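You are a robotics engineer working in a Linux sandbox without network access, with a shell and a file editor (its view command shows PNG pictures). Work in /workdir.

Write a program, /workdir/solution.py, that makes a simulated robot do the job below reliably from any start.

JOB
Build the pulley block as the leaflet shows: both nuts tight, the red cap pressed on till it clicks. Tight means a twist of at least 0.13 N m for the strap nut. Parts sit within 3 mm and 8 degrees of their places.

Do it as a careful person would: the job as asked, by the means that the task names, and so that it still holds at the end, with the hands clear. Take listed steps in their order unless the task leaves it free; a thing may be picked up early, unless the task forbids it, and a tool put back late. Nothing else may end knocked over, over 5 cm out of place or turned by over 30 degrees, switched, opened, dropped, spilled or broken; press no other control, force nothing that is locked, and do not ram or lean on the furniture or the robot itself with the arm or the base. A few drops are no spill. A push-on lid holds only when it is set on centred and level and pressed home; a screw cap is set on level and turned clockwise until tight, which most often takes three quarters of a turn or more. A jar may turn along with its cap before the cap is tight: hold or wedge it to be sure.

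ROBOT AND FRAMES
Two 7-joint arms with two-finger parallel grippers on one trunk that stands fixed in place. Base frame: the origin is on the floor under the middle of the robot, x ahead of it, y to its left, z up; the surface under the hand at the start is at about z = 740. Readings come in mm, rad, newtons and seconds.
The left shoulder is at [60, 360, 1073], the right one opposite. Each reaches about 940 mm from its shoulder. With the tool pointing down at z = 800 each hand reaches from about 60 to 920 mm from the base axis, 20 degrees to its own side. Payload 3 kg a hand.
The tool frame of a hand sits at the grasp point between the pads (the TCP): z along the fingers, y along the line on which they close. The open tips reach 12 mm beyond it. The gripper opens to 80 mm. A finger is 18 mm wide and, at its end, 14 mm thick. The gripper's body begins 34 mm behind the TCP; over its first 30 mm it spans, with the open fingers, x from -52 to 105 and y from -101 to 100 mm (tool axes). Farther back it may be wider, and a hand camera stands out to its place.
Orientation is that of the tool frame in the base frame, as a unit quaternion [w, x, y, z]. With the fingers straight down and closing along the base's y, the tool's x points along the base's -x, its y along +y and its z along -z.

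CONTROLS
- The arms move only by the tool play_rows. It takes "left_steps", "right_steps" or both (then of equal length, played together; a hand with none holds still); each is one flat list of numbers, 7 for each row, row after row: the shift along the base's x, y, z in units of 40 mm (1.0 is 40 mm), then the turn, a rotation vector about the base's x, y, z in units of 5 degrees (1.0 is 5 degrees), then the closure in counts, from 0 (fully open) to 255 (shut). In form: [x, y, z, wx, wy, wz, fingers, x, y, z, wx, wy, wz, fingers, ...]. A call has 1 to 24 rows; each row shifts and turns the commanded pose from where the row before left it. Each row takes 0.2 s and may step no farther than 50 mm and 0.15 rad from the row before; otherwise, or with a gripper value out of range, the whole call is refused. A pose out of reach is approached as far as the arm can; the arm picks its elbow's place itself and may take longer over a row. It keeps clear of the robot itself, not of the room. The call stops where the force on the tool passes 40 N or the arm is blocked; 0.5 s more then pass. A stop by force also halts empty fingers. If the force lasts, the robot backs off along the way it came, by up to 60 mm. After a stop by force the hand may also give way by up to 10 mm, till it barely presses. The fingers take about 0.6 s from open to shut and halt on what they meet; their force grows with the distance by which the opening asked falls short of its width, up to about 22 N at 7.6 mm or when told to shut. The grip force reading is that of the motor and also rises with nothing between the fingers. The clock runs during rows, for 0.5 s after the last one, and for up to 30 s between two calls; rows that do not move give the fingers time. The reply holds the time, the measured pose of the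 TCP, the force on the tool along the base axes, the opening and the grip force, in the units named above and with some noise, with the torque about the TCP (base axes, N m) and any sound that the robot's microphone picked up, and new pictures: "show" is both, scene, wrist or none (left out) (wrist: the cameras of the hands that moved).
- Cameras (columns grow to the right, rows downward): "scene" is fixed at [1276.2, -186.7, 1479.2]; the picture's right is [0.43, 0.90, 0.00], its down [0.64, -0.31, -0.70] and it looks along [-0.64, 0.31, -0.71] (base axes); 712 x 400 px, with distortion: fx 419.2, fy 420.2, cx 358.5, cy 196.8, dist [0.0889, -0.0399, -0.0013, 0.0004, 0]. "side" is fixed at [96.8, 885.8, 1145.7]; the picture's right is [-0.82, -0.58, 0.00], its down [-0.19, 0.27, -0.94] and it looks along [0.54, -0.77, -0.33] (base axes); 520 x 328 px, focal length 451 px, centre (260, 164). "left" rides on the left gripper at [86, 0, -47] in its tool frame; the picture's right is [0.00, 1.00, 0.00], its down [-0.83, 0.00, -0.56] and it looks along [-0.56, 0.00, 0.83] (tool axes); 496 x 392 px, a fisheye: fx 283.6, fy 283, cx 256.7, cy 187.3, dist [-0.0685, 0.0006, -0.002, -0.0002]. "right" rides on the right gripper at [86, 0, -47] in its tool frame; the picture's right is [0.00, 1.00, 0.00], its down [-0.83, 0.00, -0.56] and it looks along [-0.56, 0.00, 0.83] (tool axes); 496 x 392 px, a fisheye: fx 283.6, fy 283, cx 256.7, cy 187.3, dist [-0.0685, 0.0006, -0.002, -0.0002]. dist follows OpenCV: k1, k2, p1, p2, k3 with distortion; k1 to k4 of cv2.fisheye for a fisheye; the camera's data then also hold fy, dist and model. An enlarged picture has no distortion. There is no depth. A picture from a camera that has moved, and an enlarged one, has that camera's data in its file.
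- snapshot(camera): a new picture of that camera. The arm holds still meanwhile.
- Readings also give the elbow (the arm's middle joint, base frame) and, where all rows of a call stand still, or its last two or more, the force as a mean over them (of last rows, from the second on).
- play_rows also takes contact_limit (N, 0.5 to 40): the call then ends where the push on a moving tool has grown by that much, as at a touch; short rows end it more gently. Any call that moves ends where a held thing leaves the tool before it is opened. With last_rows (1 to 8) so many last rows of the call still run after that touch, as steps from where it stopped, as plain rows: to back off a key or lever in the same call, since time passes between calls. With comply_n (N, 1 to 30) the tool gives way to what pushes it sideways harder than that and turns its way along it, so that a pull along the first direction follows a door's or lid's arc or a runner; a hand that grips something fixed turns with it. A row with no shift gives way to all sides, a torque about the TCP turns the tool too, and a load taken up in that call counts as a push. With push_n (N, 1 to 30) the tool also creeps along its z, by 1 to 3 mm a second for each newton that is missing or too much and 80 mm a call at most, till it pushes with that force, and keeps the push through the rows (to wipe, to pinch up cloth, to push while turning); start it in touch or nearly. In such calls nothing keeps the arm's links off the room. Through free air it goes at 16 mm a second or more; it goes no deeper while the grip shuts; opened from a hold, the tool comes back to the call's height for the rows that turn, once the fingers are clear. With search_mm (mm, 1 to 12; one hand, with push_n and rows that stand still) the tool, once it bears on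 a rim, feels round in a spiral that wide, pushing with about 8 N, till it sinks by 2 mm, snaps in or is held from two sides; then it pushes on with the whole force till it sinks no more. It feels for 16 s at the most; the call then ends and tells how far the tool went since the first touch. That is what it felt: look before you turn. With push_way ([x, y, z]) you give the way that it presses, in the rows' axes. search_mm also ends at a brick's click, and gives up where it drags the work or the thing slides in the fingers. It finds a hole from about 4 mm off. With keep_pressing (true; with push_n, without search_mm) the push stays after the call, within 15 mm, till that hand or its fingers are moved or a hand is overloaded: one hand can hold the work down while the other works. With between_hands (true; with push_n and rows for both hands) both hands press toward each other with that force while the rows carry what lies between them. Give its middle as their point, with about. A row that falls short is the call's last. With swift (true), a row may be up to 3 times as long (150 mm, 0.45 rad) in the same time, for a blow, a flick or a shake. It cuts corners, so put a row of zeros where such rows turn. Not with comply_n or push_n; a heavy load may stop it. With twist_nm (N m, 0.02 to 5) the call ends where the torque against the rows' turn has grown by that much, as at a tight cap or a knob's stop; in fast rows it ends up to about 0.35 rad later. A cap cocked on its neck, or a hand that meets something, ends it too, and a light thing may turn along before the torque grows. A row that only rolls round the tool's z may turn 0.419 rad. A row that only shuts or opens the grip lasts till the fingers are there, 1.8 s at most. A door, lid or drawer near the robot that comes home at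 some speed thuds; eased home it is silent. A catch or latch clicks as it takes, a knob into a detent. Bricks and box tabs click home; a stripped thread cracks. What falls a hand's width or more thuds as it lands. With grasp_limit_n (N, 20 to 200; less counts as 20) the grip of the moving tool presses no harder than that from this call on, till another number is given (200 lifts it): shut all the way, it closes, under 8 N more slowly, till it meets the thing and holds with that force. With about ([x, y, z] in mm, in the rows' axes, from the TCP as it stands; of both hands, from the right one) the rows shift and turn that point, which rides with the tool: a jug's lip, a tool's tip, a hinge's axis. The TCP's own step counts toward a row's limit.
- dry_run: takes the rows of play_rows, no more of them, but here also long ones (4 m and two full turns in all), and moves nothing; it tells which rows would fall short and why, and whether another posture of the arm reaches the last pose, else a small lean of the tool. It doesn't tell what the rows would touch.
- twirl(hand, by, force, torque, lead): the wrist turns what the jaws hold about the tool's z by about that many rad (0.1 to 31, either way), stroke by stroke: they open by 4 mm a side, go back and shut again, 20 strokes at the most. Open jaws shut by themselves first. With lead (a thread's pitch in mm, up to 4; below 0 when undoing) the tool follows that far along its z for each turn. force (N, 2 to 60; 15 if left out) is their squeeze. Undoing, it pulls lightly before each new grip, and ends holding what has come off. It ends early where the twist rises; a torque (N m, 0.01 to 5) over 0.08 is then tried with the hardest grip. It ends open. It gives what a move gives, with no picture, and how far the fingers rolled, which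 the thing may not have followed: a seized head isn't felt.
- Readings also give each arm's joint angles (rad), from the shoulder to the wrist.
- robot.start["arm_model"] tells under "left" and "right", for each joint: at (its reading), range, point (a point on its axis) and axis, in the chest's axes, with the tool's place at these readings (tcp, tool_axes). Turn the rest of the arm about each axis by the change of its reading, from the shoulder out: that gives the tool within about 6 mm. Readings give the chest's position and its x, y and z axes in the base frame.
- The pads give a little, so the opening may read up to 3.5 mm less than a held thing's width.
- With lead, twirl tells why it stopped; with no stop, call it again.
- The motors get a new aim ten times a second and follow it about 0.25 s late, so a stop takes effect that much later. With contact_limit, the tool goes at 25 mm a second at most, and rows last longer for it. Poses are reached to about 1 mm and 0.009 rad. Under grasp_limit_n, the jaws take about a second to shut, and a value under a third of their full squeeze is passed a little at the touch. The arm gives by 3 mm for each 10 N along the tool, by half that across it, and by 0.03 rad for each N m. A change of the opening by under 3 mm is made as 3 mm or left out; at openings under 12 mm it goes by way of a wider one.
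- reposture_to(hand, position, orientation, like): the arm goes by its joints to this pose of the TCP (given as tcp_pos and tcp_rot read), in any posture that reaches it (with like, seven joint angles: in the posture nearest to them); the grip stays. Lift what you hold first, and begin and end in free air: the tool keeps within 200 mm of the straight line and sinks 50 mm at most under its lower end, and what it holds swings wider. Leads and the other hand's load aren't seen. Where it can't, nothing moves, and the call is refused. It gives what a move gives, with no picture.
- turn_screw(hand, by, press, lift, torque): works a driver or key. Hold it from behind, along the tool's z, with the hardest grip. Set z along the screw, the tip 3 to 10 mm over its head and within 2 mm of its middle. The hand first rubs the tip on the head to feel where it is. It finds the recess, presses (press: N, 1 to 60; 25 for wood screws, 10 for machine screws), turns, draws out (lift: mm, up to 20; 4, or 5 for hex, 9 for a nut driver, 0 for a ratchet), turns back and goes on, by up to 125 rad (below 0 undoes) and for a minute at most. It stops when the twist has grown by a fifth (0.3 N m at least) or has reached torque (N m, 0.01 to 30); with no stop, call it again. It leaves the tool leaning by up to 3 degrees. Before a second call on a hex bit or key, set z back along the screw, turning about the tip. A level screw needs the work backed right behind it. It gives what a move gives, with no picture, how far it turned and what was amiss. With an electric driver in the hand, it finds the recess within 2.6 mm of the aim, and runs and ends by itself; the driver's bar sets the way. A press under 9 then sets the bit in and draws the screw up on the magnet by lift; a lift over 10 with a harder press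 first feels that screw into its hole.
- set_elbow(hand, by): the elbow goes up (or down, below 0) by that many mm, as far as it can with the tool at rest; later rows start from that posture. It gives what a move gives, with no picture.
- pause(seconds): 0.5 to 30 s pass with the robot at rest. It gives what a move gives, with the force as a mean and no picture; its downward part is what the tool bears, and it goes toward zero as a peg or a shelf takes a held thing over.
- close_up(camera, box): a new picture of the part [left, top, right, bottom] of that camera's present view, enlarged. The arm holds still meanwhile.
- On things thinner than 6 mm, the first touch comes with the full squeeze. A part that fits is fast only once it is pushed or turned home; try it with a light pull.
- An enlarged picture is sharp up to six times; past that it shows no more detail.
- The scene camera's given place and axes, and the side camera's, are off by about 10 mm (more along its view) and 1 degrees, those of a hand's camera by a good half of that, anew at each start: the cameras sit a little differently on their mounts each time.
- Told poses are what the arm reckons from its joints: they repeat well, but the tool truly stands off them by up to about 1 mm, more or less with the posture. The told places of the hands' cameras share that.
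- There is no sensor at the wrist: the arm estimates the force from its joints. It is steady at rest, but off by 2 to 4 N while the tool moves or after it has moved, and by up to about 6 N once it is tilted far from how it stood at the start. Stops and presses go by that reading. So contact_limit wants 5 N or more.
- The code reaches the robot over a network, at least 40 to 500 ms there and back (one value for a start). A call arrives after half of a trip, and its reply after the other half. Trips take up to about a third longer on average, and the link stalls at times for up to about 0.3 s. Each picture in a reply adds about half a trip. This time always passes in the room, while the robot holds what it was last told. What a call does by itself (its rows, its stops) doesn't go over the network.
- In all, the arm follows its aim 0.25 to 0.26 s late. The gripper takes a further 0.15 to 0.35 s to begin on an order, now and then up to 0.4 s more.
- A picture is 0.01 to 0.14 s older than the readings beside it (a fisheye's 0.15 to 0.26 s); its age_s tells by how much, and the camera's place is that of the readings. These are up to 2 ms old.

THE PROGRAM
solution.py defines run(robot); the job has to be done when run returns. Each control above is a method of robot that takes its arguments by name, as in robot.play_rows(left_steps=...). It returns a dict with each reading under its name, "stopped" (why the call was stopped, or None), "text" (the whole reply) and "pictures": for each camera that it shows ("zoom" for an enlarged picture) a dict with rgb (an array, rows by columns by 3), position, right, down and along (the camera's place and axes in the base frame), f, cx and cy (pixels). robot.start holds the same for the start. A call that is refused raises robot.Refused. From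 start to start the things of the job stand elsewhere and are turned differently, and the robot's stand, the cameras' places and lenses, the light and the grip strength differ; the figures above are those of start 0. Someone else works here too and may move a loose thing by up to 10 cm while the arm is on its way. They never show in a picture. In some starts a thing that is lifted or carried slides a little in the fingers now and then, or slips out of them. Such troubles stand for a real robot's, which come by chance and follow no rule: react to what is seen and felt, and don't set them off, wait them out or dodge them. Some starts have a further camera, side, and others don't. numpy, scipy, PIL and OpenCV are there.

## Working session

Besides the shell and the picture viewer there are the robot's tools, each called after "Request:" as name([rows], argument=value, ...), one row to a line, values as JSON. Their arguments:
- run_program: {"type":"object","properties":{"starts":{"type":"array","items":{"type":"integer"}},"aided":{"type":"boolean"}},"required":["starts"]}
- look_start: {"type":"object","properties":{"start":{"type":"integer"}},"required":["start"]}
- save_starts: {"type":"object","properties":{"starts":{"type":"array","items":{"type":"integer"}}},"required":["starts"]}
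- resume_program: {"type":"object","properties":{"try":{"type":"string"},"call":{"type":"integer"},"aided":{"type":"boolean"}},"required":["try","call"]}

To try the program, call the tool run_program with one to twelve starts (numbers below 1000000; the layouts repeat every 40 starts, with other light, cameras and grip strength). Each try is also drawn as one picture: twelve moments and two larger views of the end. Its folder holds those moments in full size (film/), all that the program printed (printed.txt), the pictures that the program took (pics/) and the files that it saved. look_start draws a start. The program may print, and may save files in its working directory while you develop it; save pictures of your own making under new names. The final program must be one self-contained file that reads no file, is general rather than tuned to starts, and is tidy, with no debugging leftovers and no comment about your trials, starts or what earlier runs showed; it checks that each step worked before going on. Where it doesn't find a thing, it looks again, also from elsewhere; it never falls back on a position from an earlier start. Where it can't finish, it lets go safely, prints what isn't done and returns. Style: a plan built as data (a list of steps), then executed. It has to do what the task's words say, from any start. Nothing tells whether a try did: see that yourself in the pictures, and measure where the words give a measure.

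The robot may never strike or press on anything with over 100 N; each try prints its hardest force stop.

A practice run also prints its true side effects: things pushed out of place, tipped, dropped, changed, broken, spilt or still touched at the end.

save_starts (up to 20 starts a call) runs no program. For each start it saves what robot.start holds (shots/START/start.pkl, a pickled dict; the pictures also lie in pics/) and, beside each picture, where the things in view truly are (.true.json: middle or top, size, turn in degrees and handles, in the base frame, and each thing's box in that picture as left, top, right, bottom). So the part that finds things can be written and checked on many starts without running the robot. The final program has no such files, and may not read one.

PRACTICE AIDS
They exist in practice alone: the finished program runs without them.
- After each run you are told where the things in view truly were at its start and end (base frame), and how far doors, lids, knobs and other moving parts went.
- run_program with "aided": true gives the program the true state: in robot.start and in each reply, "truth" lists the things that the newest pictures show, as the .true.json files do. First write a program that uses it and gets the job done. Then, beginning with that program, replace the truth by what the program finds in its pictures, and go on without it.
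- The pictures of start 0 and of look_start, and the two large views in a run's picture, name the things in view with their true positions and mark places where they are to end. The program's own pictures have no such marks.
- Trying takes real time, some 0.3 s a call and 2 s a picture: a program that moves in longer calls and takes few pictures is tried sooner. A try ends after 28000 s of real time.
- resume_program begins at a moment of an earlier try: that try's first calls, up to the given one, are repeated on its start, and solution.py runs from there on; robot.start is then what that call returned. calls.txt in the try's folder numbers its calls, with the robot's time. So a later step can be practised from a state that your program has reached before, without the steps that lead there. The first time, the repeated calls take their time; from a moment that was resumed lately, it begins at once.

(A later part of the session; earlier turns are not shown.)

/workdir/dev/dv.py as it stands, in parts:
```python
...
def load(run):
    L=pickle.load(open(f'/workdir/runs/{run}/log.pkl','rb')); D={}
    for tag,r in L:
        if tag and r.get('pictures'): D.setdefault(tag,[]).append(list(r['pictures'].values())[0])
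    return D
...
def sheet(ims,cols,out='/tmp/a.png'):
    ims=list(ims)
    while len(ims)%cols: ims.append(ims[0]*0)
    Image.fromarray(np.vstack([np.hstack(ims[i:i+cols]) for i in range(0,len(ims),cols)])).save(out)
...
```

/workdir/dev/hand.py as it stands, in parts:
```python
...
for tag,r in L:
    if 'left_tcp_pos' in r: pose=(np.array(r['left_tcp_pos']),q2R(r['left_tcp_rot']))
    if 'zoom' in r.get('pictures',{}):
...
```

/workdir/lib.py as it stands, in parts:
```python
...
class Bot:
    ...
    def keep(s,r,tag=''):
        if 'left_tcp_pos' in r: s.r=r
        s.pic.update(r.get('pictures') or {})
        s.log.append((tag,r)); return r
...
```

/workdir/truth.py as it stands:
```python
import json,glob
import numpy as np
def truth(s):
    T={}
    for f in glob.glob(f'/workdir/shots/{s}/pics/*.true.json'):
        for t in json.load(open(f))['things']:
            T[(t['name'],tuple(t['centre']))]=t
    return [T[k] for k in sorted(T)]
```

View /workdir/runs/017_start0/sheet.png

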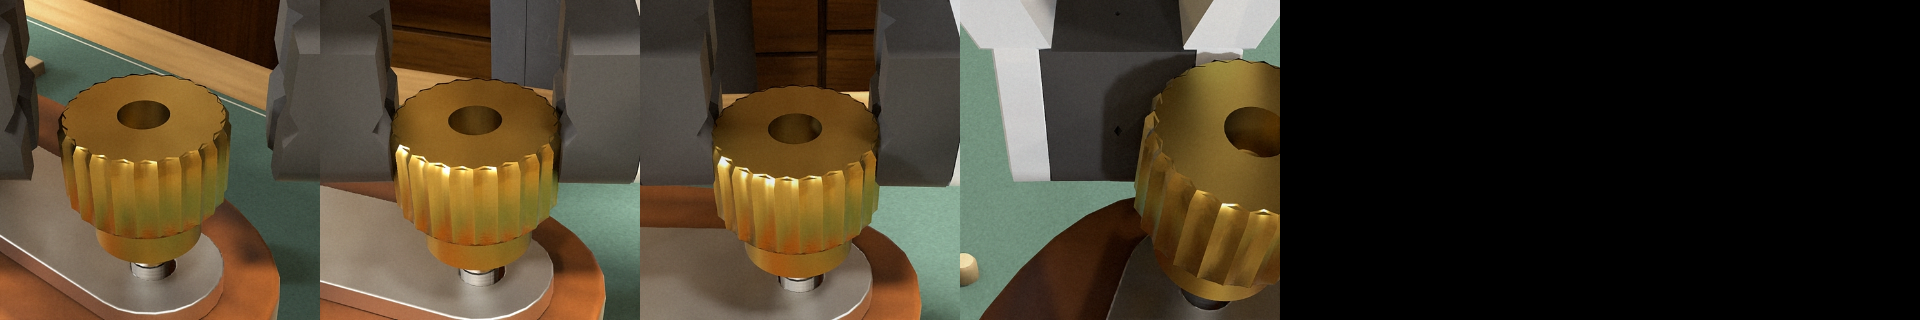

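```bash
cd /workdir && ./py - <<'E'
from dv import *
from truth import truth
ims=[]
for s in range(0,40,2):
    S=pickle.load(open(f'shots/{s}/start.pkl','rb'))
    im=S['pictures']['scene']['rgb']; im=cv2.resize(im,(480,270),interpolation=cv2.INTER_AREA); cv2.putText(im,str(s),(3,15),0,.6,(255,255,0),2); ims.append(im)
    if s%8==0: print(s,S['left_tcp_pos'],S['right_tcp_pos'],S['left_tcp_rot'],S['right_tcp_rot'],list(S['pictures']))
sheet(ims,4)
E
```

```text
0 [489.3, 351.0, 1003.5] [539.1, -134.8, 1008.3] [0.001, -0.001, 1.0, -0.002] [0.0, -0.001, 1.0, 0.0] ['scene', 'right', 'left', 'side']
8 [586.8, 292.1, 1052.9] [545.6, -212.3, 1071.9] [-0.001, -0.001, 1.0, 0.0] [0.0, -0.001, 1.0, 0.0] ['scene', 'right', 'left', 'side']
16 [479.2, 393.7, 1047.6] [482.0, -51.2, 1008.9] [0.0, 0.0, 1.0, 0.0] [0.0, -0.001, 1.0, 0.0] ['scene', 'right', 'left', 'side']
24 [520.0, 371.2, 1038.9] [626.5, -184.6, 1069.4] [0.001, 0.002, 1.0, 0.0] [0.0, -0.001, 1.0, 0.0] ['scene', 'right', 'left', 'side']
32 [593.8, 293.2, 1091.0] [588.9, -151.6, 1027.7] [0.0, 0.0, 1.0, 0.0] [0.0, 0.0, 1.0, 0.0] ['scene', 'right', 'left', 'side']
```

View /tmp/a.png

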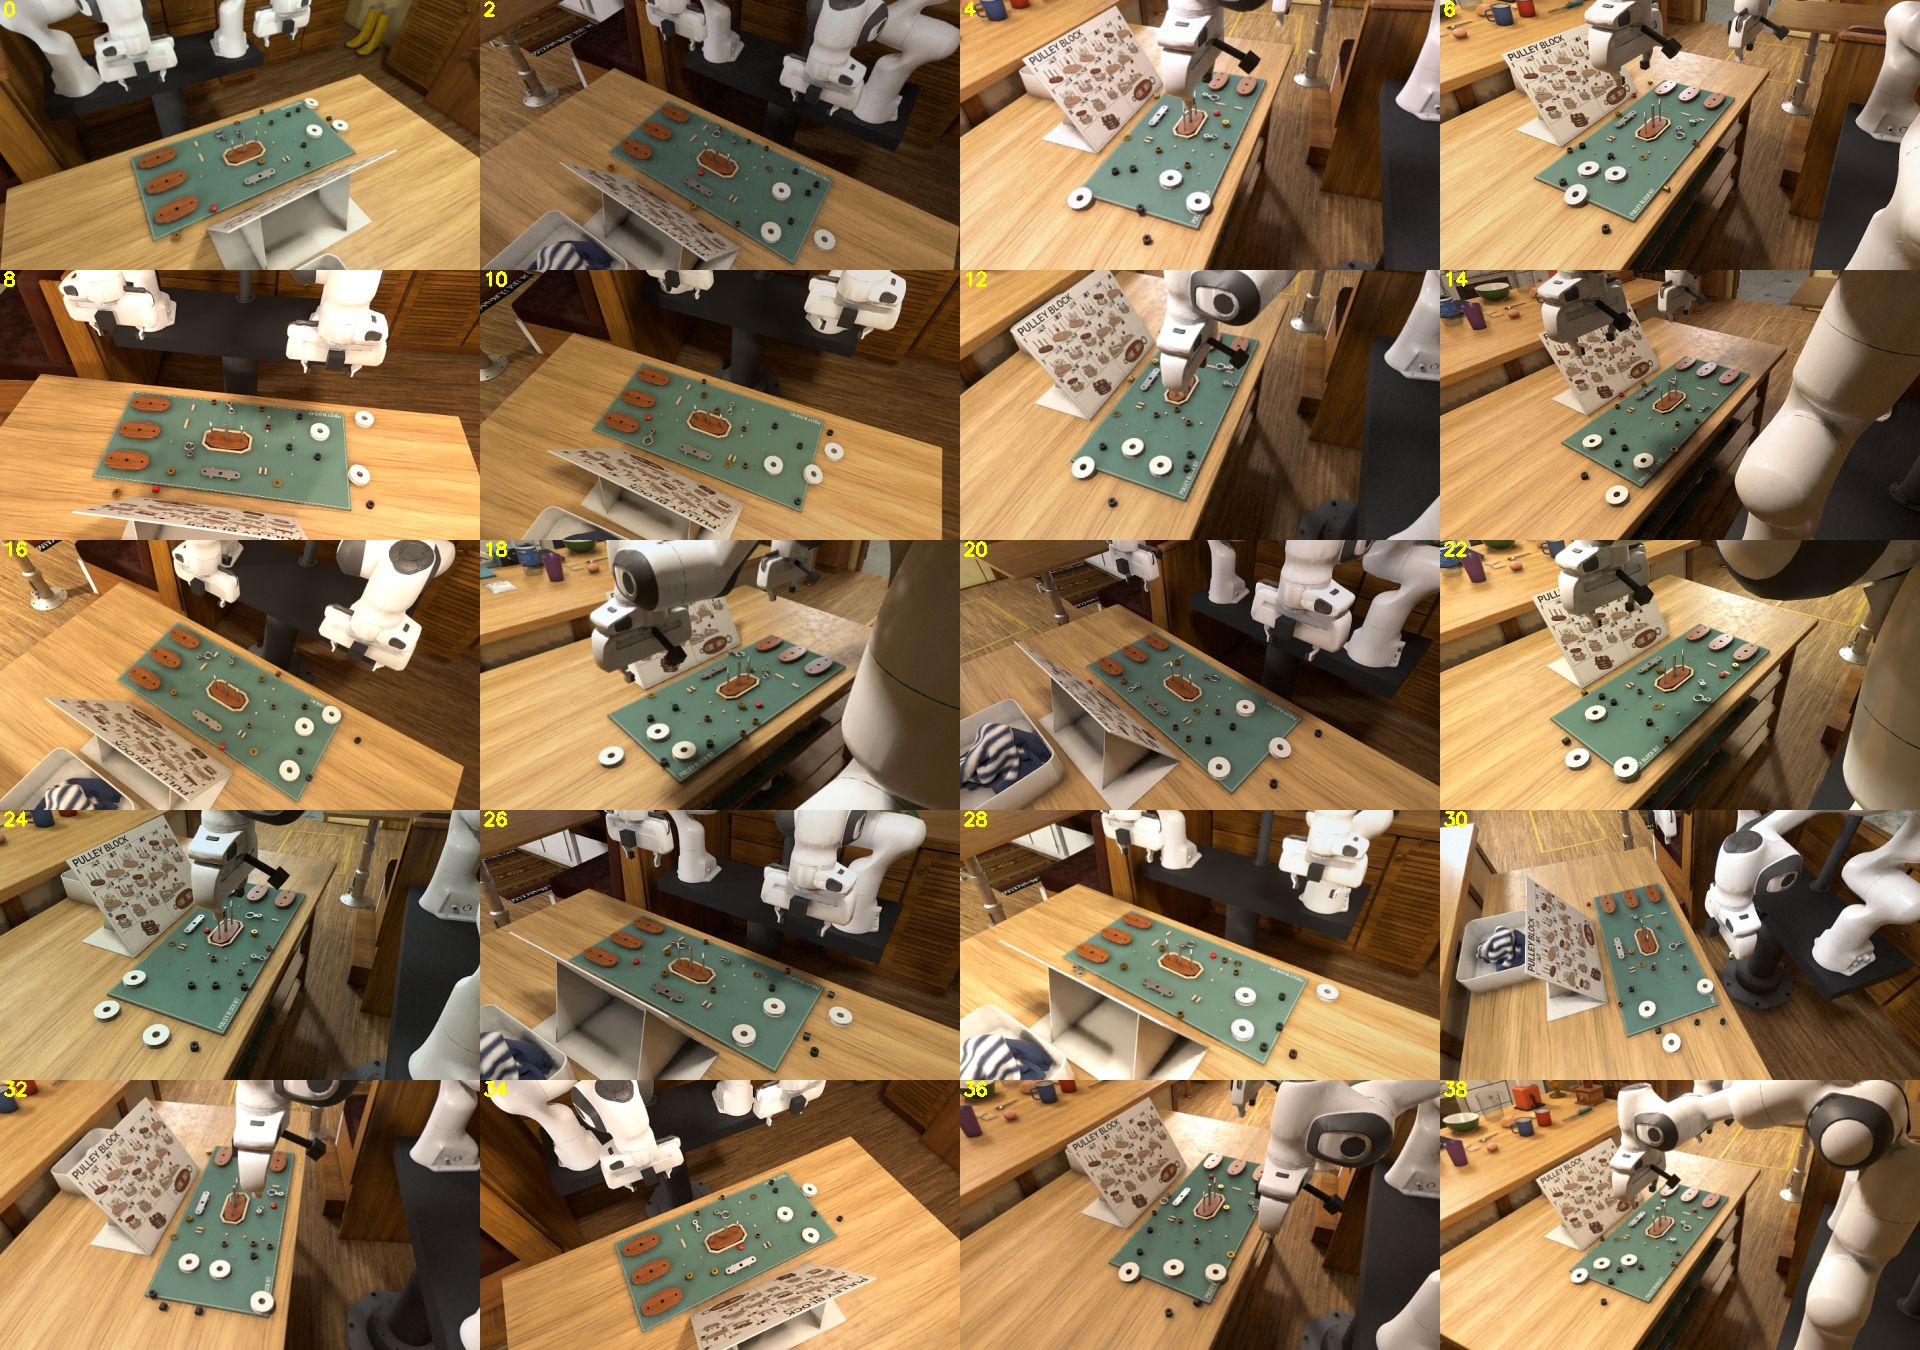

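```bash
cd /workdir; ls; ls src dev; cat build.sh; cat src/a_geometry.py src/b_shapes.py src/c_parts.py
```

```text
__pycache__
build.sh
dev
kit.py
lib.py
mont.py
pics
py
runs
shots
solution.py
src
start0
truth.py
dev:
M0.pkl
__pycache__
cal0.py
cal1.py
dv.py
hand.py
meas.py
reach.py
shapefit.py
showlog.py
xp.py

src:
a_geometry.py
b_shapes.py
c_parts.py
d_vision.py
e_arm.py
#!/bin/bash
cd /workdir; cat src/*.py > kit.py
"""Builds the pulley block of the leaflet with two arms and their hand cameras.

Lengths are in mm and poses are 4 x 4 matrices. The frame of a part has its origin in the middle of its
underside and its z along its bore.
"""
import itertools
from dataclasses import dataclass, field

import cv2
import numpy as np
from scipy.spatial.transform import Rotation

# ---------------------------------------------------------------- poses

UP = np.array([0.0, 0.0, 1.0])


def unit(v):
    v = np.asarray(v, float)
    return v / np.maximum(np.linalg.norm(v, axis=-1, keepdims=True), 1e-12)


def pose(at=(0, 0, 0), turn=None):
    T = np.eye(4)
    T[:3, 3] = at
    if turn is not None:
        T[:3, :3] = turn
    return T


def about(axis, degrees):
    return Rotation.from_rotvec(unit(axis) * np.radians(degrees)).as_matrix()


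def rotvec(R):
    return Rotation.from_matrix(R).as_rotvec()


def inverse(T):
    return pose(-T[:3, :3].T @ T[:3, 3], T[:3, :3].T)


def carry(T, points):
    return np.asarray(points, float) @ T[:3, :3].T + T[:3, 3]


def shifted(T, by):
    return pose(T[:3, 3] + by, T[:3, :3])


def twisted(T, twist):
    """T shifted by the first three numbers and turned about its origin by the last three."""
    return pose(T[:3, 3] + twist[:3], Rotation.from_rotvec(twist[3:]).as_matrix() @ T[:3, :3])


def swing(a, b):
    """The shortest turn that takes direction a to direction b."""
    axis = np.cross(a, b)
    if np.linalg.norm(axis) < 1e-9:
        axis = np.cross(a, [0.3, 0.5, 0.8])
    return about(axis, angle(a, b))


def angle(a, b):
    return float(np.degrees(np.arccos(np.clip(unit(a) @ unit(b), -1, 1))))


def heading(v):
    return float(np.degrees(np.arctan2(v[1], v[0])))


def wrap(degrees, period=360):
    return (degrees + period / 2) % period - period / 2


def hand_turn(yaw=0.0, pitch=0.0, roll=0.0):
    """Fingers down with the camera toward the robot; a positive pitch lowers the camera."""
    return about(UP, yaw) @ about((1, 0, 0), roll) @ about((0, -1, 0), pitch) @ np.diag([-1.0, 1.0, -1.0])


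# ---------------------------------------------------------------- shapes


class Wall:
    """A profile of (offset, z) points swept round a point or a convex outline; side -1 makes it a bore."""

    def __init__(self, profile, at=(0, 0), outline=None, side=1, creases=True):
        self.offset, self.z = np.array(profile, float).T
        self.at, self.side, self.creases, self.outline = np.array(at, float), side, creases, outline
        if outline is None:
            turns = np.linspace(0, 2 * np.pi, 36 if self.offset.max() < 15 else 72, endpoint=False)
            self.outward = np.c_[np.cos(turns), np.sin(turns)]
            self.path = 0 * self.outward + self.at
        else:
            along = unit(np.roll(outline, -1, 0) - np.roll(outline, 1, 0))
            self.outward = np.c_[along[:, 1], -along[:, 0]]
            self.path = outline + self.at
        self.support = (self.path * self.outward).sum(1)

    def gap(self, points):
        if self.outline is None:
            out = np.hypot(points[..., 0] - self.at[0], points[..., 1] - self.at[1])
        else:
            out = (points[..., :2] @ self.outward[::2].T - self.support[::2]).max(-1)
        return self.side * (out - np.interp(points[..., 2], self.z, self.offset))

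    def samples(self):
        """Rows of point, tangent, the normals of the two faces that meet there, and whether they form a crease."""
        out = np.c_[self.outward, np.zeros(len(self.path))]
        along = np.cross(UP, out)
        rings = [np.c_[self.path + o * self.outward, np.full(len(out), z)] for o, z in zip(self.offset, self.z)]
        slopes = unit(np.c_[np.diff(self.z), -np.diff(self.offset)]) * self.side
        faces = [0 * out - UP] + [a * out + b * UP for a, b in slopes] + [0 * out + UP]
        rows = []
        for ring, below, above in zip(rings, faces, faces[1:]):
            crease = self.creases & ((below * above).sum(1) < 0.9)
            rows.append(np.c_[ring, along, below, above, crease])
        for low, high, face in zip(rings, rings[1:], faces[1:]):
            count = int(np.linalg.norm(high[0] - low[0]) / 1.2) if self.side > 0 else 0
            before, after = face + np.roll(face, 1, 0), face + np.roll(face, -1, 0)
            for share in (np.arange(count) + 0.5) / max(count, 1):
                rows.append(np.c_[low + share * (high - low), unit(high - low), before, after, np.zeros(len(out))])
        return np.vstack(rows)


class Shape:
    """A solid made of pieces, each an outer wall followed by its bores."""

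    def __init__(self, *pieces):
        self.pieces = pieces
        rows = np.vstack([wall.samples() for piece in pieces for wall in piece])
        self.points, self.tangents, self.face_a, self.face_b = (rows[:, k:k + 3] for k in (0, 3, 6, 9))
        self.crease = rows[:, 12] > 0
        self.low, self.high = self.points.min(0), self.points.max(0)
        self.middle = (self.low + self.high) / 2
        self.radius = np.linalg.norm(self.points - self.middle, axis=1).max()
        outer = np.vstack([piece[0].samples()[:, :3] for piece in pieces])
        self.skin = outer[np.unique(np.round(outer / 3), axis=0, return_index=True)[1]]

    def gap(self, points):
        """Roughly the distance to the solid, below zero inside."""
        z = points[..., 2]
        return np.min([np.max([piece[0].z[0] - z, z - piece[0].z[-1]] + [wall.gap(points) for wall in piece], 0)
                       for piece in self.pieces], 0)

    def edges(self, eye):
        """Points and tangents of the creases and contours that can be seen from eye."""
        sight = eye - self.points
        a, b = (self.face_a * sight).sum(1) > 0, (self.face_b * sight).sum(1) > 0
        keep = np.flatnonzero((a != b) | (self.crease & a))
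        steps = np.geomspace(0.4, 2 * self.radius, 14)
        rays = self.points[keep, None] + unit(sight[keep])[:, None] * steps[:, None]
        keep = keep[self.gap(rays).min(1) > -0.1]
        return self.points[keep], self.tangents[keep]


def barrel(radius, height, chamfer, at=(0, 0)):
    return Wall([(radius - chamfer, 0), (radius, chamfer), (radius, height - chamfer), (radius - chamfer, height)], at)


def bore(radius, height, chamfer, at=(0, 0)):
    return Wall([(radius + chamfer, 0), (radius, chamfer), (radius, height - chamfer), (radius + chamfer, height)],
                at, side=-1)


def evenly(outline, count=96):
    closed = np.vstack([outline, outline[:1]])
    run = np.r_[0, np.cumsum(np.linalg.norm(np.diff(closed, axis=0), axis=1))]
    at = np.linspace(0, run[-1], count, endpoint=False)
    return np.c_[np.interp(at, run, closed[:, 0]), np.interp(at, run, closed[:, 1])]


def oval(half_length, half_width, power):
    t = np.linspace(0, 2 * np.pi, 720, endpoint=False)
    c = np.c_[np.cos(t), np.sin(t)]
    return evenly(np.sign(c) * np.abs(c) ** (2 / power) * [half_length, half_width])


def stadium(half_length, radius):
    t = np.linspace(0, 2 * np.pi, 180, endpoint=False) + 0.01
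    return evenly(np.c_[radius * np.cos(t) + np.sign(np.cos(t)) * (half_length - radius), radius * np.sin(t)])


# ---------------------------------------------------------------- the parts

PIN_SPACING = 44.0


def tube(radius, height, hole):
    return Shape([barrel(radius, height, 0.5), bore(hole, height, 0.5)])


def plate(outline, height, edge):
    rim = Wall([(-edge, 0), (0, edge), (0, height - edge), (-edge, height)], outline=outline)
    return Shape([rim, bore(5.5, height, 0.4)] + [bore(3.55, height, 0.4, (x, 0)) for x in (PIN_SPACING, -PIN_SPACING)])


def eye(middle, radius, wire):
    t, corners = np.linspace(-np.pi / 2, np.pi / 2, 9), np.radians(np.arange(0, 360, 30))
    loop = evenly(radius * np.c_[np.cos(corners), np.sin(corners)], 72)
    ring = [Wall(np.c_[side * wire * np.cos(t), 7.5 + wire * np.sin(t)], (middle, 0), loop, side, creases=False)
            for side in (1, -1)]
    neck = Wall([(0, 5.2), (0, 9.8)], (12.5, 0), evenly(oval(5.5, 4.9, 20), 40))
    return Shape([barrel(9, 15, 0.5), bore(3.4, 15, 0.5)], ring, [neck])


SHAPES = {
    "bush": tube(8, 14.4, 5.4),
    "spacer": tube(9, 15, 3.4),
    "washer": tube(12, 4, 5.4),
    "sheave": Shape([Wall([(28, 0), (28, 1.7), (23.5, 7), (28, 12.3), (28, 14)]), bore(8.4, 14, 1.0)]),
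    "nut": Shape([Wall([(7.5, 0), (7.5, 6), (10.5, 6.01), (10.5, 16)]), Wall([(3.4, 0), (3.4, 16)], side=-1)]),
    "cap": Shape([Wall([(9.5, 0), (9.5, 8.6), (9.1, 9), (9.5, 9.4), (9.5, 11.8), (0.1, 14.2)])]),
    "cheek": plate(oval(63, 29.5, 2.56), 7, 0.6),
    "strap": plate(stadium(55, 11), 4, 0.4),
    "large eye": eye(33, 14, 3.5),
    "small eye": eye(27, 8, 2.5),
}
PINS = Shape([Wall([(5, 7), (5, 92.5), (3.5, 95)])],
             *([Wall([(3, 7), (3, 92), (2, 94)], (x, 0))] for x in (PIN_SPACING, -PIN_SPACING)))
```

```bash
cd /workdir; cat src/d_vision.py src/e_arm.py
```

```text
# ---------------------------------------------------------------- pictures

BINS = 8


def camera_pose(picture):
    u, _, vt = np.linalg.svd(np.array([picture["right"], picture["down"], picture["along"]], float).T)
    return pose(picture["position"], u @ vt)


class View:
    """A picture, with the camera's told pose corrected by mount."""

    def __init__(self, picture, mount=np.eye(4)):
        self.told = camera_pose(picture)
        self.pose = self.told @ mount
        self.focal = np.array([picture["f"], picture.get("fy", picture["f"])], float)
        self.centre = np.array([picture["cx"], picture["cy"]], float)
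        self.model, self.dist = picture.get("model"), picture.get("dist")
        self.rgb = np.ascontiguousarray(picture["rgb"][..., :3])
        self.size = np.array(self.rgb.shape[1::-1])
        self.slopes = None

    @property
    def eye(self):
        return self.pose[:3, 3]

    def project(self, points):
        q = carry(inverse(self.pose), points)
        if self.model == "fisheye":
            r = np.hypot(q[..., 0], q[..., 1]) + 1e-9
            t = np.arctan2(r, q[..., 2])
            flat = q[..., :2] * (t * np.polyval([*self.dist[::-1], 1], t * t) / r)[..., None]
        else:
            flat = q[..., :2] / np.maximum(q[..., 2:], 1e-3)
        return flat * self.focal + self.centre

    def inside(self, pixels, border=2):
        return ((pixels > border) & (pixels < self.size - 1 - border)).all(-1)

    def rates(self, points):
        """How the pixels of these points move with them: an array of 2 x 3 matrices."""
        here = self.project(points)
        return np.stack([self.project(points + 0.01 * axis) - here for axis in np.eye(3)], -1) / 0.01

    def scale(self, point):
        """Pixels for each mm at this point."""
        return float(np.linalg.svd(self.rates(np.array([point], float))[0], compute_uv=False)[1])

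    def colours(self, points):
        pixels = self.project(points).astype(np.float32)
        flat = pixels.reshape(-1, pixels.shape[-2], 2)
        return cv2.remap(self.rgb, flat, None, cv2.INTER_LINEAR).reshape(*pixels.shape[:-1], 3)

    def gradients(self):
        """The structure tensor of the log colours (trace, and the doubled direction as a vector), in units of grain."""
        if self.slopes is None:
            image = cv2.GaussianBlur(np.log(self.rgb.astype(np.float32) + 30), (0, 0), 1.0)
            gx, gy = (cv2.Scharr(image, cv2.CV_32F, dx, 1 - dx, scale=1 / 32) for dx in (1, 0))
            tensor = np.dstack([(gx * gx + gy * gy).sum(2), (gx * gx - gy * gy).sum(2), 2 * (gx * gy).sum(2)])
            self.slopes = tensor / max(12 * float(np.median(tensor[..., 0])), 4e-4)
        return self.slopes

    def edge_maps(self, shrink):
        """For each direction, how near a thin edge of that direction is, at 1 / shrink of the resolution."""
        tensor = self.gradients()
        power = np.hypot(tensor[..., 1], tensor[..., 2])
        way = np.arctan2(tensor[..., 2], tensor[..., 1]) / 2
        grid = np.dstack(np.meshgrid(*(np.arange(n, dtype=np.float32) for n in self.size)))
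        step = np.dstack([np.cos(way), np.sin(way)])
        crest = power / (power + 1)
        for sign in (1, -1):
            crest *= power >= cv2.remap(power, grid + sign * step, None, cv2.INTER_LINEAR)
        maps = []
        for k in range(BINS):
            layer = crest * np.cos(way - k * np.pi / BINS) ** 12
            layer = cv2.dilate(layer, np.ones((shrink, shrink), np.uint8))[::shrink, ::shrink]
            maps.append(np.maximum(layer, 0.65 * cv2.dilate(layer, np.ones((3, 3), np.uint8))))
        return np.array(maps)


def model_edges(view, shape, T, hidden=None):
    """The model's edge points that this view should show, with their pixels and the normals there."""
    points, tangents = shape.edges(carry(inverse(T), view.eye))
    points, tangents = carry(T, points), tangents @ T[:3, :3].T
    if hidden is not None:
        keep = ~hidden(view, points)
        points, tangents = points[keep], tangents[keep]
    pixels = view.project(points)
    along = unit(view.project(points + 0.01 * tangents) - pixels)
    return points, pixels, np.c_[-along[:, 1], along[:, 0]]


def spot(view, shape, guesses, reach, hidden=None, grain=0.4):
    """Slides the model's edges over the picture, up to reach from each guess; (score, pose), the best first."""
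    scale = view.scale(carry(guesses[0], shape.middle))
    shrink = max(1, int(round(grain * scale)))
    far = int(np.ceil(reach * scale / shrink))
    pad = 2 * far + 1
    maps = np.pad(view.edge_maps(shrink), ((0, 0), (pad, pad), (pad, pad)))
    windows = np.lib.stride_tricks.sliding_window_view(maps, (pad, pad), (1, 2))
    found = []
    for T in guesses:
        _, pixels, normals = model_edges(view, shape, T, hidden)
        if len(pixels) < 12:
            continue
        some = np.linspace(0, len(pixels) - 1, min(len(pixels), 160)).astype(int)
        corner = np.clip(np.round(pixels[some] / shrink).astype(int) + pad - far, 0, np.array(windows.shape[2:0:-1]) - 1)
        bins = np.round(np.arctan2(normals[some, 1], normals[some, 0]) / np.pi * BINS).astype(int) % BINS
        score = windows[bins, corner[:, 1], corner[:, 0]].mean(0)
        row, column = np.unravel_index(score.argmax(), score.shape)
        found.append((float(score.max()), T, (np.array([column, row]) - far) * shrink))
    return sorted(found, key=lambda item: -item[0])


def slid(view, T, point, shift, normal=UP):
    """T moved across normal so that the picture of point moves by shift."""
    target = view.project(point) + shift
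    moved = np.array(point, float)
    for _ in range(3):
        rates = np.vstack([view.rates(moved[None])[0], normal])
        moved += np.linalg.solve(rates, np.r_[target - view.project(moved), 0])
    return shifted(T, moved - point)


def crests(view, pixels, normals, reach):
    """Offsets along each normal, and how surely a like-turned edge lies at each."""
    steps = np.arange(-reach, reach + 1, dtype=float)
    line = (pixels[:, None] + normals[:, None] * steps[:, None]).astype(np.float32)
    tensor = cv2.remap(view.gradients(), line, None, cv2.INTER_LINEAR)
    doubled = np.c_[normals[:, 0] ** 2 - normals[:, 1] ** 2, 2 * normals[:, 0] * normals[:, 1]]
    aligned = np.maximum((tensor[..., 1:] * doubled[:, None]).sum(-1), 0)
    height = np.sqrt(aligned)
    before, here, after = height[:, :-2], height[:, 1:-1], height[:, 2:]
    power = aligned[:, 1:-1]
    sure = ((here > before) & (here >= after)) * power / (power + 1) * (power / (tensor[:, 1:-1, 0] + 1e-6)) ** 2
    return steps[1:-1] + np.clip(0.5 * (after - before) / (2 * here - before - after + 1e-9), -0.5, 0.5), sure


@dataclass
class Fit:
    pose: np.ndarray
    support: float
    mount: np.ndarray
    misfit: float


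def fit_edges(views, shape, T, spread, shifts=None, hidden=None, mount_spread=None, widths=(0.7, 0.5, 0.35, 0.25)):
    """Fits the pose to the edges in the views.

    spread is the doubt in T (three lengths, three angles in degrees, about the shape's middle). Each view may sit
    a little off, as the arm's told pose does; with mount_spread the camera's mount is fitted as well.
    """
    start = centre = T @ pose(shape.middle)
    offset = pose(-shape.middle)
    shifts = np.zeros((len(views), 2)) if shifts is None else np.array(shifts, float)
    scales = [view.scale(centre[:3, 3]) for view in views]
    mount = first_mount = inverse(views[0].told) @ views[0].pose
    to_radians = np.repeat([1, np.pi / 180], 3)
    doubt = np.r_[spread * to_radians, (mount_spread or [1e-4] * 6) * to_radians, np.repeat(scales, 2) * 0.12]
    finest = [max(0.1, 0.9 / scale) for scale in scales]
    supports = [0.0]
    for width in [*widths, 0.17, 0.12, 0, 0, 0]:
        error = np.r_[centre[:3, 3] - start[:3, 3], rotvec(centre[:3, :3] @ start[:3, :3].T),
                      mount[:3, 3] - first_mount[:3, 3], rotvec(mount[:3, :3] @ first_mount[:3, :3].T), shifts.ravel()]
        normal_matrix, pull = np.diag(doubt ** -2.0), -error / doubt ** 2
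        supports = []
        for k, (view, scale) in enumerate(zip(views, scales)):
            points, pixels, normals = model_edges(view, shape, centre @ offset, hidden)
            pixels = pixels + shifts[k]
            keep = view.inside(pixels)
            if keep.sum() < 8:
                supports.append(0.0)
                continue
            points, pixels, normals = points[keep], pixels[keep], normals[keep]
            sigma = max(width, finest[k]) * scale
            offsets, sure = crests(view, pixels, normals, int(3 * sigma) + 2)
            weights = sure * np.exp(-0.5 * (offsets / sigma) ** 2)
            total = weights.sum(1)
            target = (weights * offsets).sum(1) / (total + 1e-9)
            supports.append(float((sure * np.exp(-0.125 * (offsets / sigma) ** 2)).max(1).mean()))
            rate = np.einsum("nij,ni->nj", view.rates(points), normals)
            rows = np.zeros((len(points), len(doubt)))
            rows[:, :6] = np.c_[rate, np.cross(points - centre[:3, 3], rate)]
            rows[:, 6:12] = -np.c_[rate @ view.told[:3, :3], np.cross(points - view.eye, rate) @ view.told[:3, :3]]
            rows[:, 12 + 2 * k:14 + 2 * k] = normals
            weight = total / (total + 0.15) / (1.5 * sigma) ** 2
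            normal_matrix += rows.T @ (rows * weight[:, None])
            pull += rows.T @ (weight * target)
        step = np.linalg.solve(normal_matrix, pull)
        centre = twisted(centre, step[:6])
        shifts += step[12:].reshape(-1, 2)
        if mount_spread:
            mount = twisted(mount, step[6:12])
            for view in views:
                view.pose = view.told @ mount
    misfit = float(np.max(np.linalg.norm(shifts, axis=1) / scales))
    return Fit(centre @ offset, float(np.mean(supports)), mount, misfit)


# ---------------------------------------------------------------- the arms

OPENING = 80.0
CAMERA = pose((85, 0, -48), np.array([[0, 1, 0], [-0.827, 0, -0.562], [-0.562, 0, 0.827]]).T)
# Boxes in the tool frame as ranges of x, |y| and z; those of a finger count y from its pad.
FINGER = np.array([[-9, 9, 0, 14.5, -5.5, 12], [-9.5, 9.5, 4, 20, -14, -5.5], [-10.5, 10.5, 9, 26, -34, -14]])
BODY = np.array([[-20, 20, -101, 101, -50, -34], [-24, 24, -101, 101, -75, -50], [-32, 32, -101, 101, -108, -75],
                 [-52, -20, -17, 17, -82, -44], [75, 112, -14, 14, -85, -46], [20, 90, -6, 6, -100, -66],
                 [-90, 90, -90, 90, -260, -108]])


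def hand_gap(points, width):
    """The distance from points in the tool frame to the hand."""
    boxes = np.vstack([FINGER + np.array([0, 0, 1, 1, 0, 0]) * width / 2, BODY])
    p = np.stack([points[..., 0], np.abs(points[..., 1]), points[..., 2]], -1)[..., None, :]
    out = np.maximum(boxes[:, 0::2] - p, p - boxes[:, 1::2])
    return (np.linalg.norm(np.maximum(out, 0), axis=-1) + np.minimum(out.max(-1), 0)).min(-1)


class Link:
    """The robot and its latest readings."""

    def __init__(self, robot):
        self.robot, self.readings = robot, dict(robot.start)

    def call(self, control, **arguments):
        reply = getattr(self.robot, control)(**arguments)
        self.readings.update(reply)
        return reply


class Arm:
    """One arm. Rows add up on the commanded pose, which is kept in aim."""

    def __init__(self, link, side):
        self.link, self.side = link, side
        self.sign = 1 if side == "left" else -1
        chest = np.array(link.readings["chest position"], float)
        self.shoulder = chest + link.robot.start["arm_model"][side]["point"][0] @ np.array(link.readings["chest axes"])
        self.lens = link.robot.start["pictures"][side]
        self.aim, self.opening, self.mount = self.tool, OPENING, np.eye(4)

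    def reading(self, name):
        return np.array(self.link.readings[f"{self.side}_{name}"], float)

    @property
    def tool(self):
        return pose(self.reading("tcp_pos"), Rotation.from_quat(np.roll(self.reading("tcp_rot"), -1)).as_matrix())

    @property
    def width(self):
        return float(self.reading("width"))

    def stretch(self, T):
        """How far the wrist stands from the shoulder for a pose, or for a stack of poses."""
        q = np.einsum("...ji,...j->...i", T[..., :3, :3], self.shoulder - T[..., :3, 3])
        return np.hypot(np.hypot(q[..., 0], q[..., 1]) - 88, q[..., 2] + 207)

    def wrist(self, T):
        """The tool's lean as a rotation vector, and its yaw counted the way round that the last joint allows."""
        lean = swing(-UP, T[:3, 2])
        middle = heading(T[:3, 3] - self.shoulder) - 45 * self.sign
        return rotvec(lean), middle + wrap(heading(-lean.T @ T[:3, 0]) - middle)

    def between(self, start, end, stride=45.0, turn=7.5):
        """Poses from start to end, in steps of at most stride mm and turn degrees."""
        (lean_a, yaw_a), (lean_b, yaw_b) = self.wrist(start), self.wrist(end)
        shift = end[:3, 3] - start[:3, 3]
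        degrees = np.hypot(np.degrees(np.linalg.norm(lean_b - lean_a)), yaw_b - yaw_a)
        count = int(np.ceil(max(np.linalg.norm(shift) / stride, degrees / turn, 1e-6)))
        return [pose(start[:3, 3] + share * shift, Rotation.from_rotvec(lean_a + share * (lean_b - lean_a)).as_matrix()
                     @ hand_turn(yaw_a + share * (yaw_b - yaw_a))) for share in np.arange(1, count + 1) / count]

    def steps(self, start, poses):
        closure = round(255 * (1 - self.opening / OPENING))
        rows = [[*(b[:3, 3] - a[:3, 3]) / 40, *np.degrees(rotvec(b[:3, :3] @ a[:3, :3].T)) / 5, closure]
                for a, b in zip([start, *poses], poses)]
        return {f"{self.side}_steps": [float(number) for row in rows for number in row]}

    def play(self, poses, **options):
        """Plays these poses as rows, and ends early at a stop."""
        for first in range(0, len(poses), 24):
            some = poses[first:first + 24]
            reply = self.link.call("play_rows", **self.steps(self.aim, some), **options)
            self.aim = some[-1]
            if reply["stopped"] or "out of reach" in reply["text"]:
                self.aim = self.tool
                break
        return reply

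    def settle(self, share=0.4):
        """In free air the tool rests round the commanded pose, so its readings correct the aim kept here."""
        tool = self.tool
        error = np.r_[tool[:3, 3] - self.aim[:3, 3], rotvec(tool[:3, :3] @ self.aim[:3, :3].T)]
        self.aim = tool if np.linalg.norm(error[:3]) > 4 else twisted(self.aim, share * error)

    def move(self, *targets, stride=45.0, **options):
        poses = [T for a, b in zip([self.aim, *targets], targets) for T in self.between(a, b, stride)]
        reply = self.play(poses + poses[-1:], **options)
        if not options:
            self.settle()
        return reply

    def grip(self, opening, **options):
        self.opening = float(np.clip(opening, 0, OPENING))
        return self.play([self.aim], **options)

    def look(self, point, radius):
        """An enlarged view of the ball with this radius round point."""
        wide = View(self.lens)
        wide.pose = self.tool @ CAMERA @ self.mount
        across = swing(UP, point - wide.eye)[:, :2].T
        turns = np.linspace(0, 2 * np.pi, 12)
        pixels = wide.project(point + radius * np.c_[np.cos(turns), np.sin(turns)] @ across)
        box = np.clip([pixels.min(0), pixels.max(0)], 0, wide.size - 1).ravel()
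        reply = self.link.call("close_up", camera=self.side, box=[int(round(edge)) for edge in box])
        return View(reply["pictures"]["zoom"], self.mount)
```

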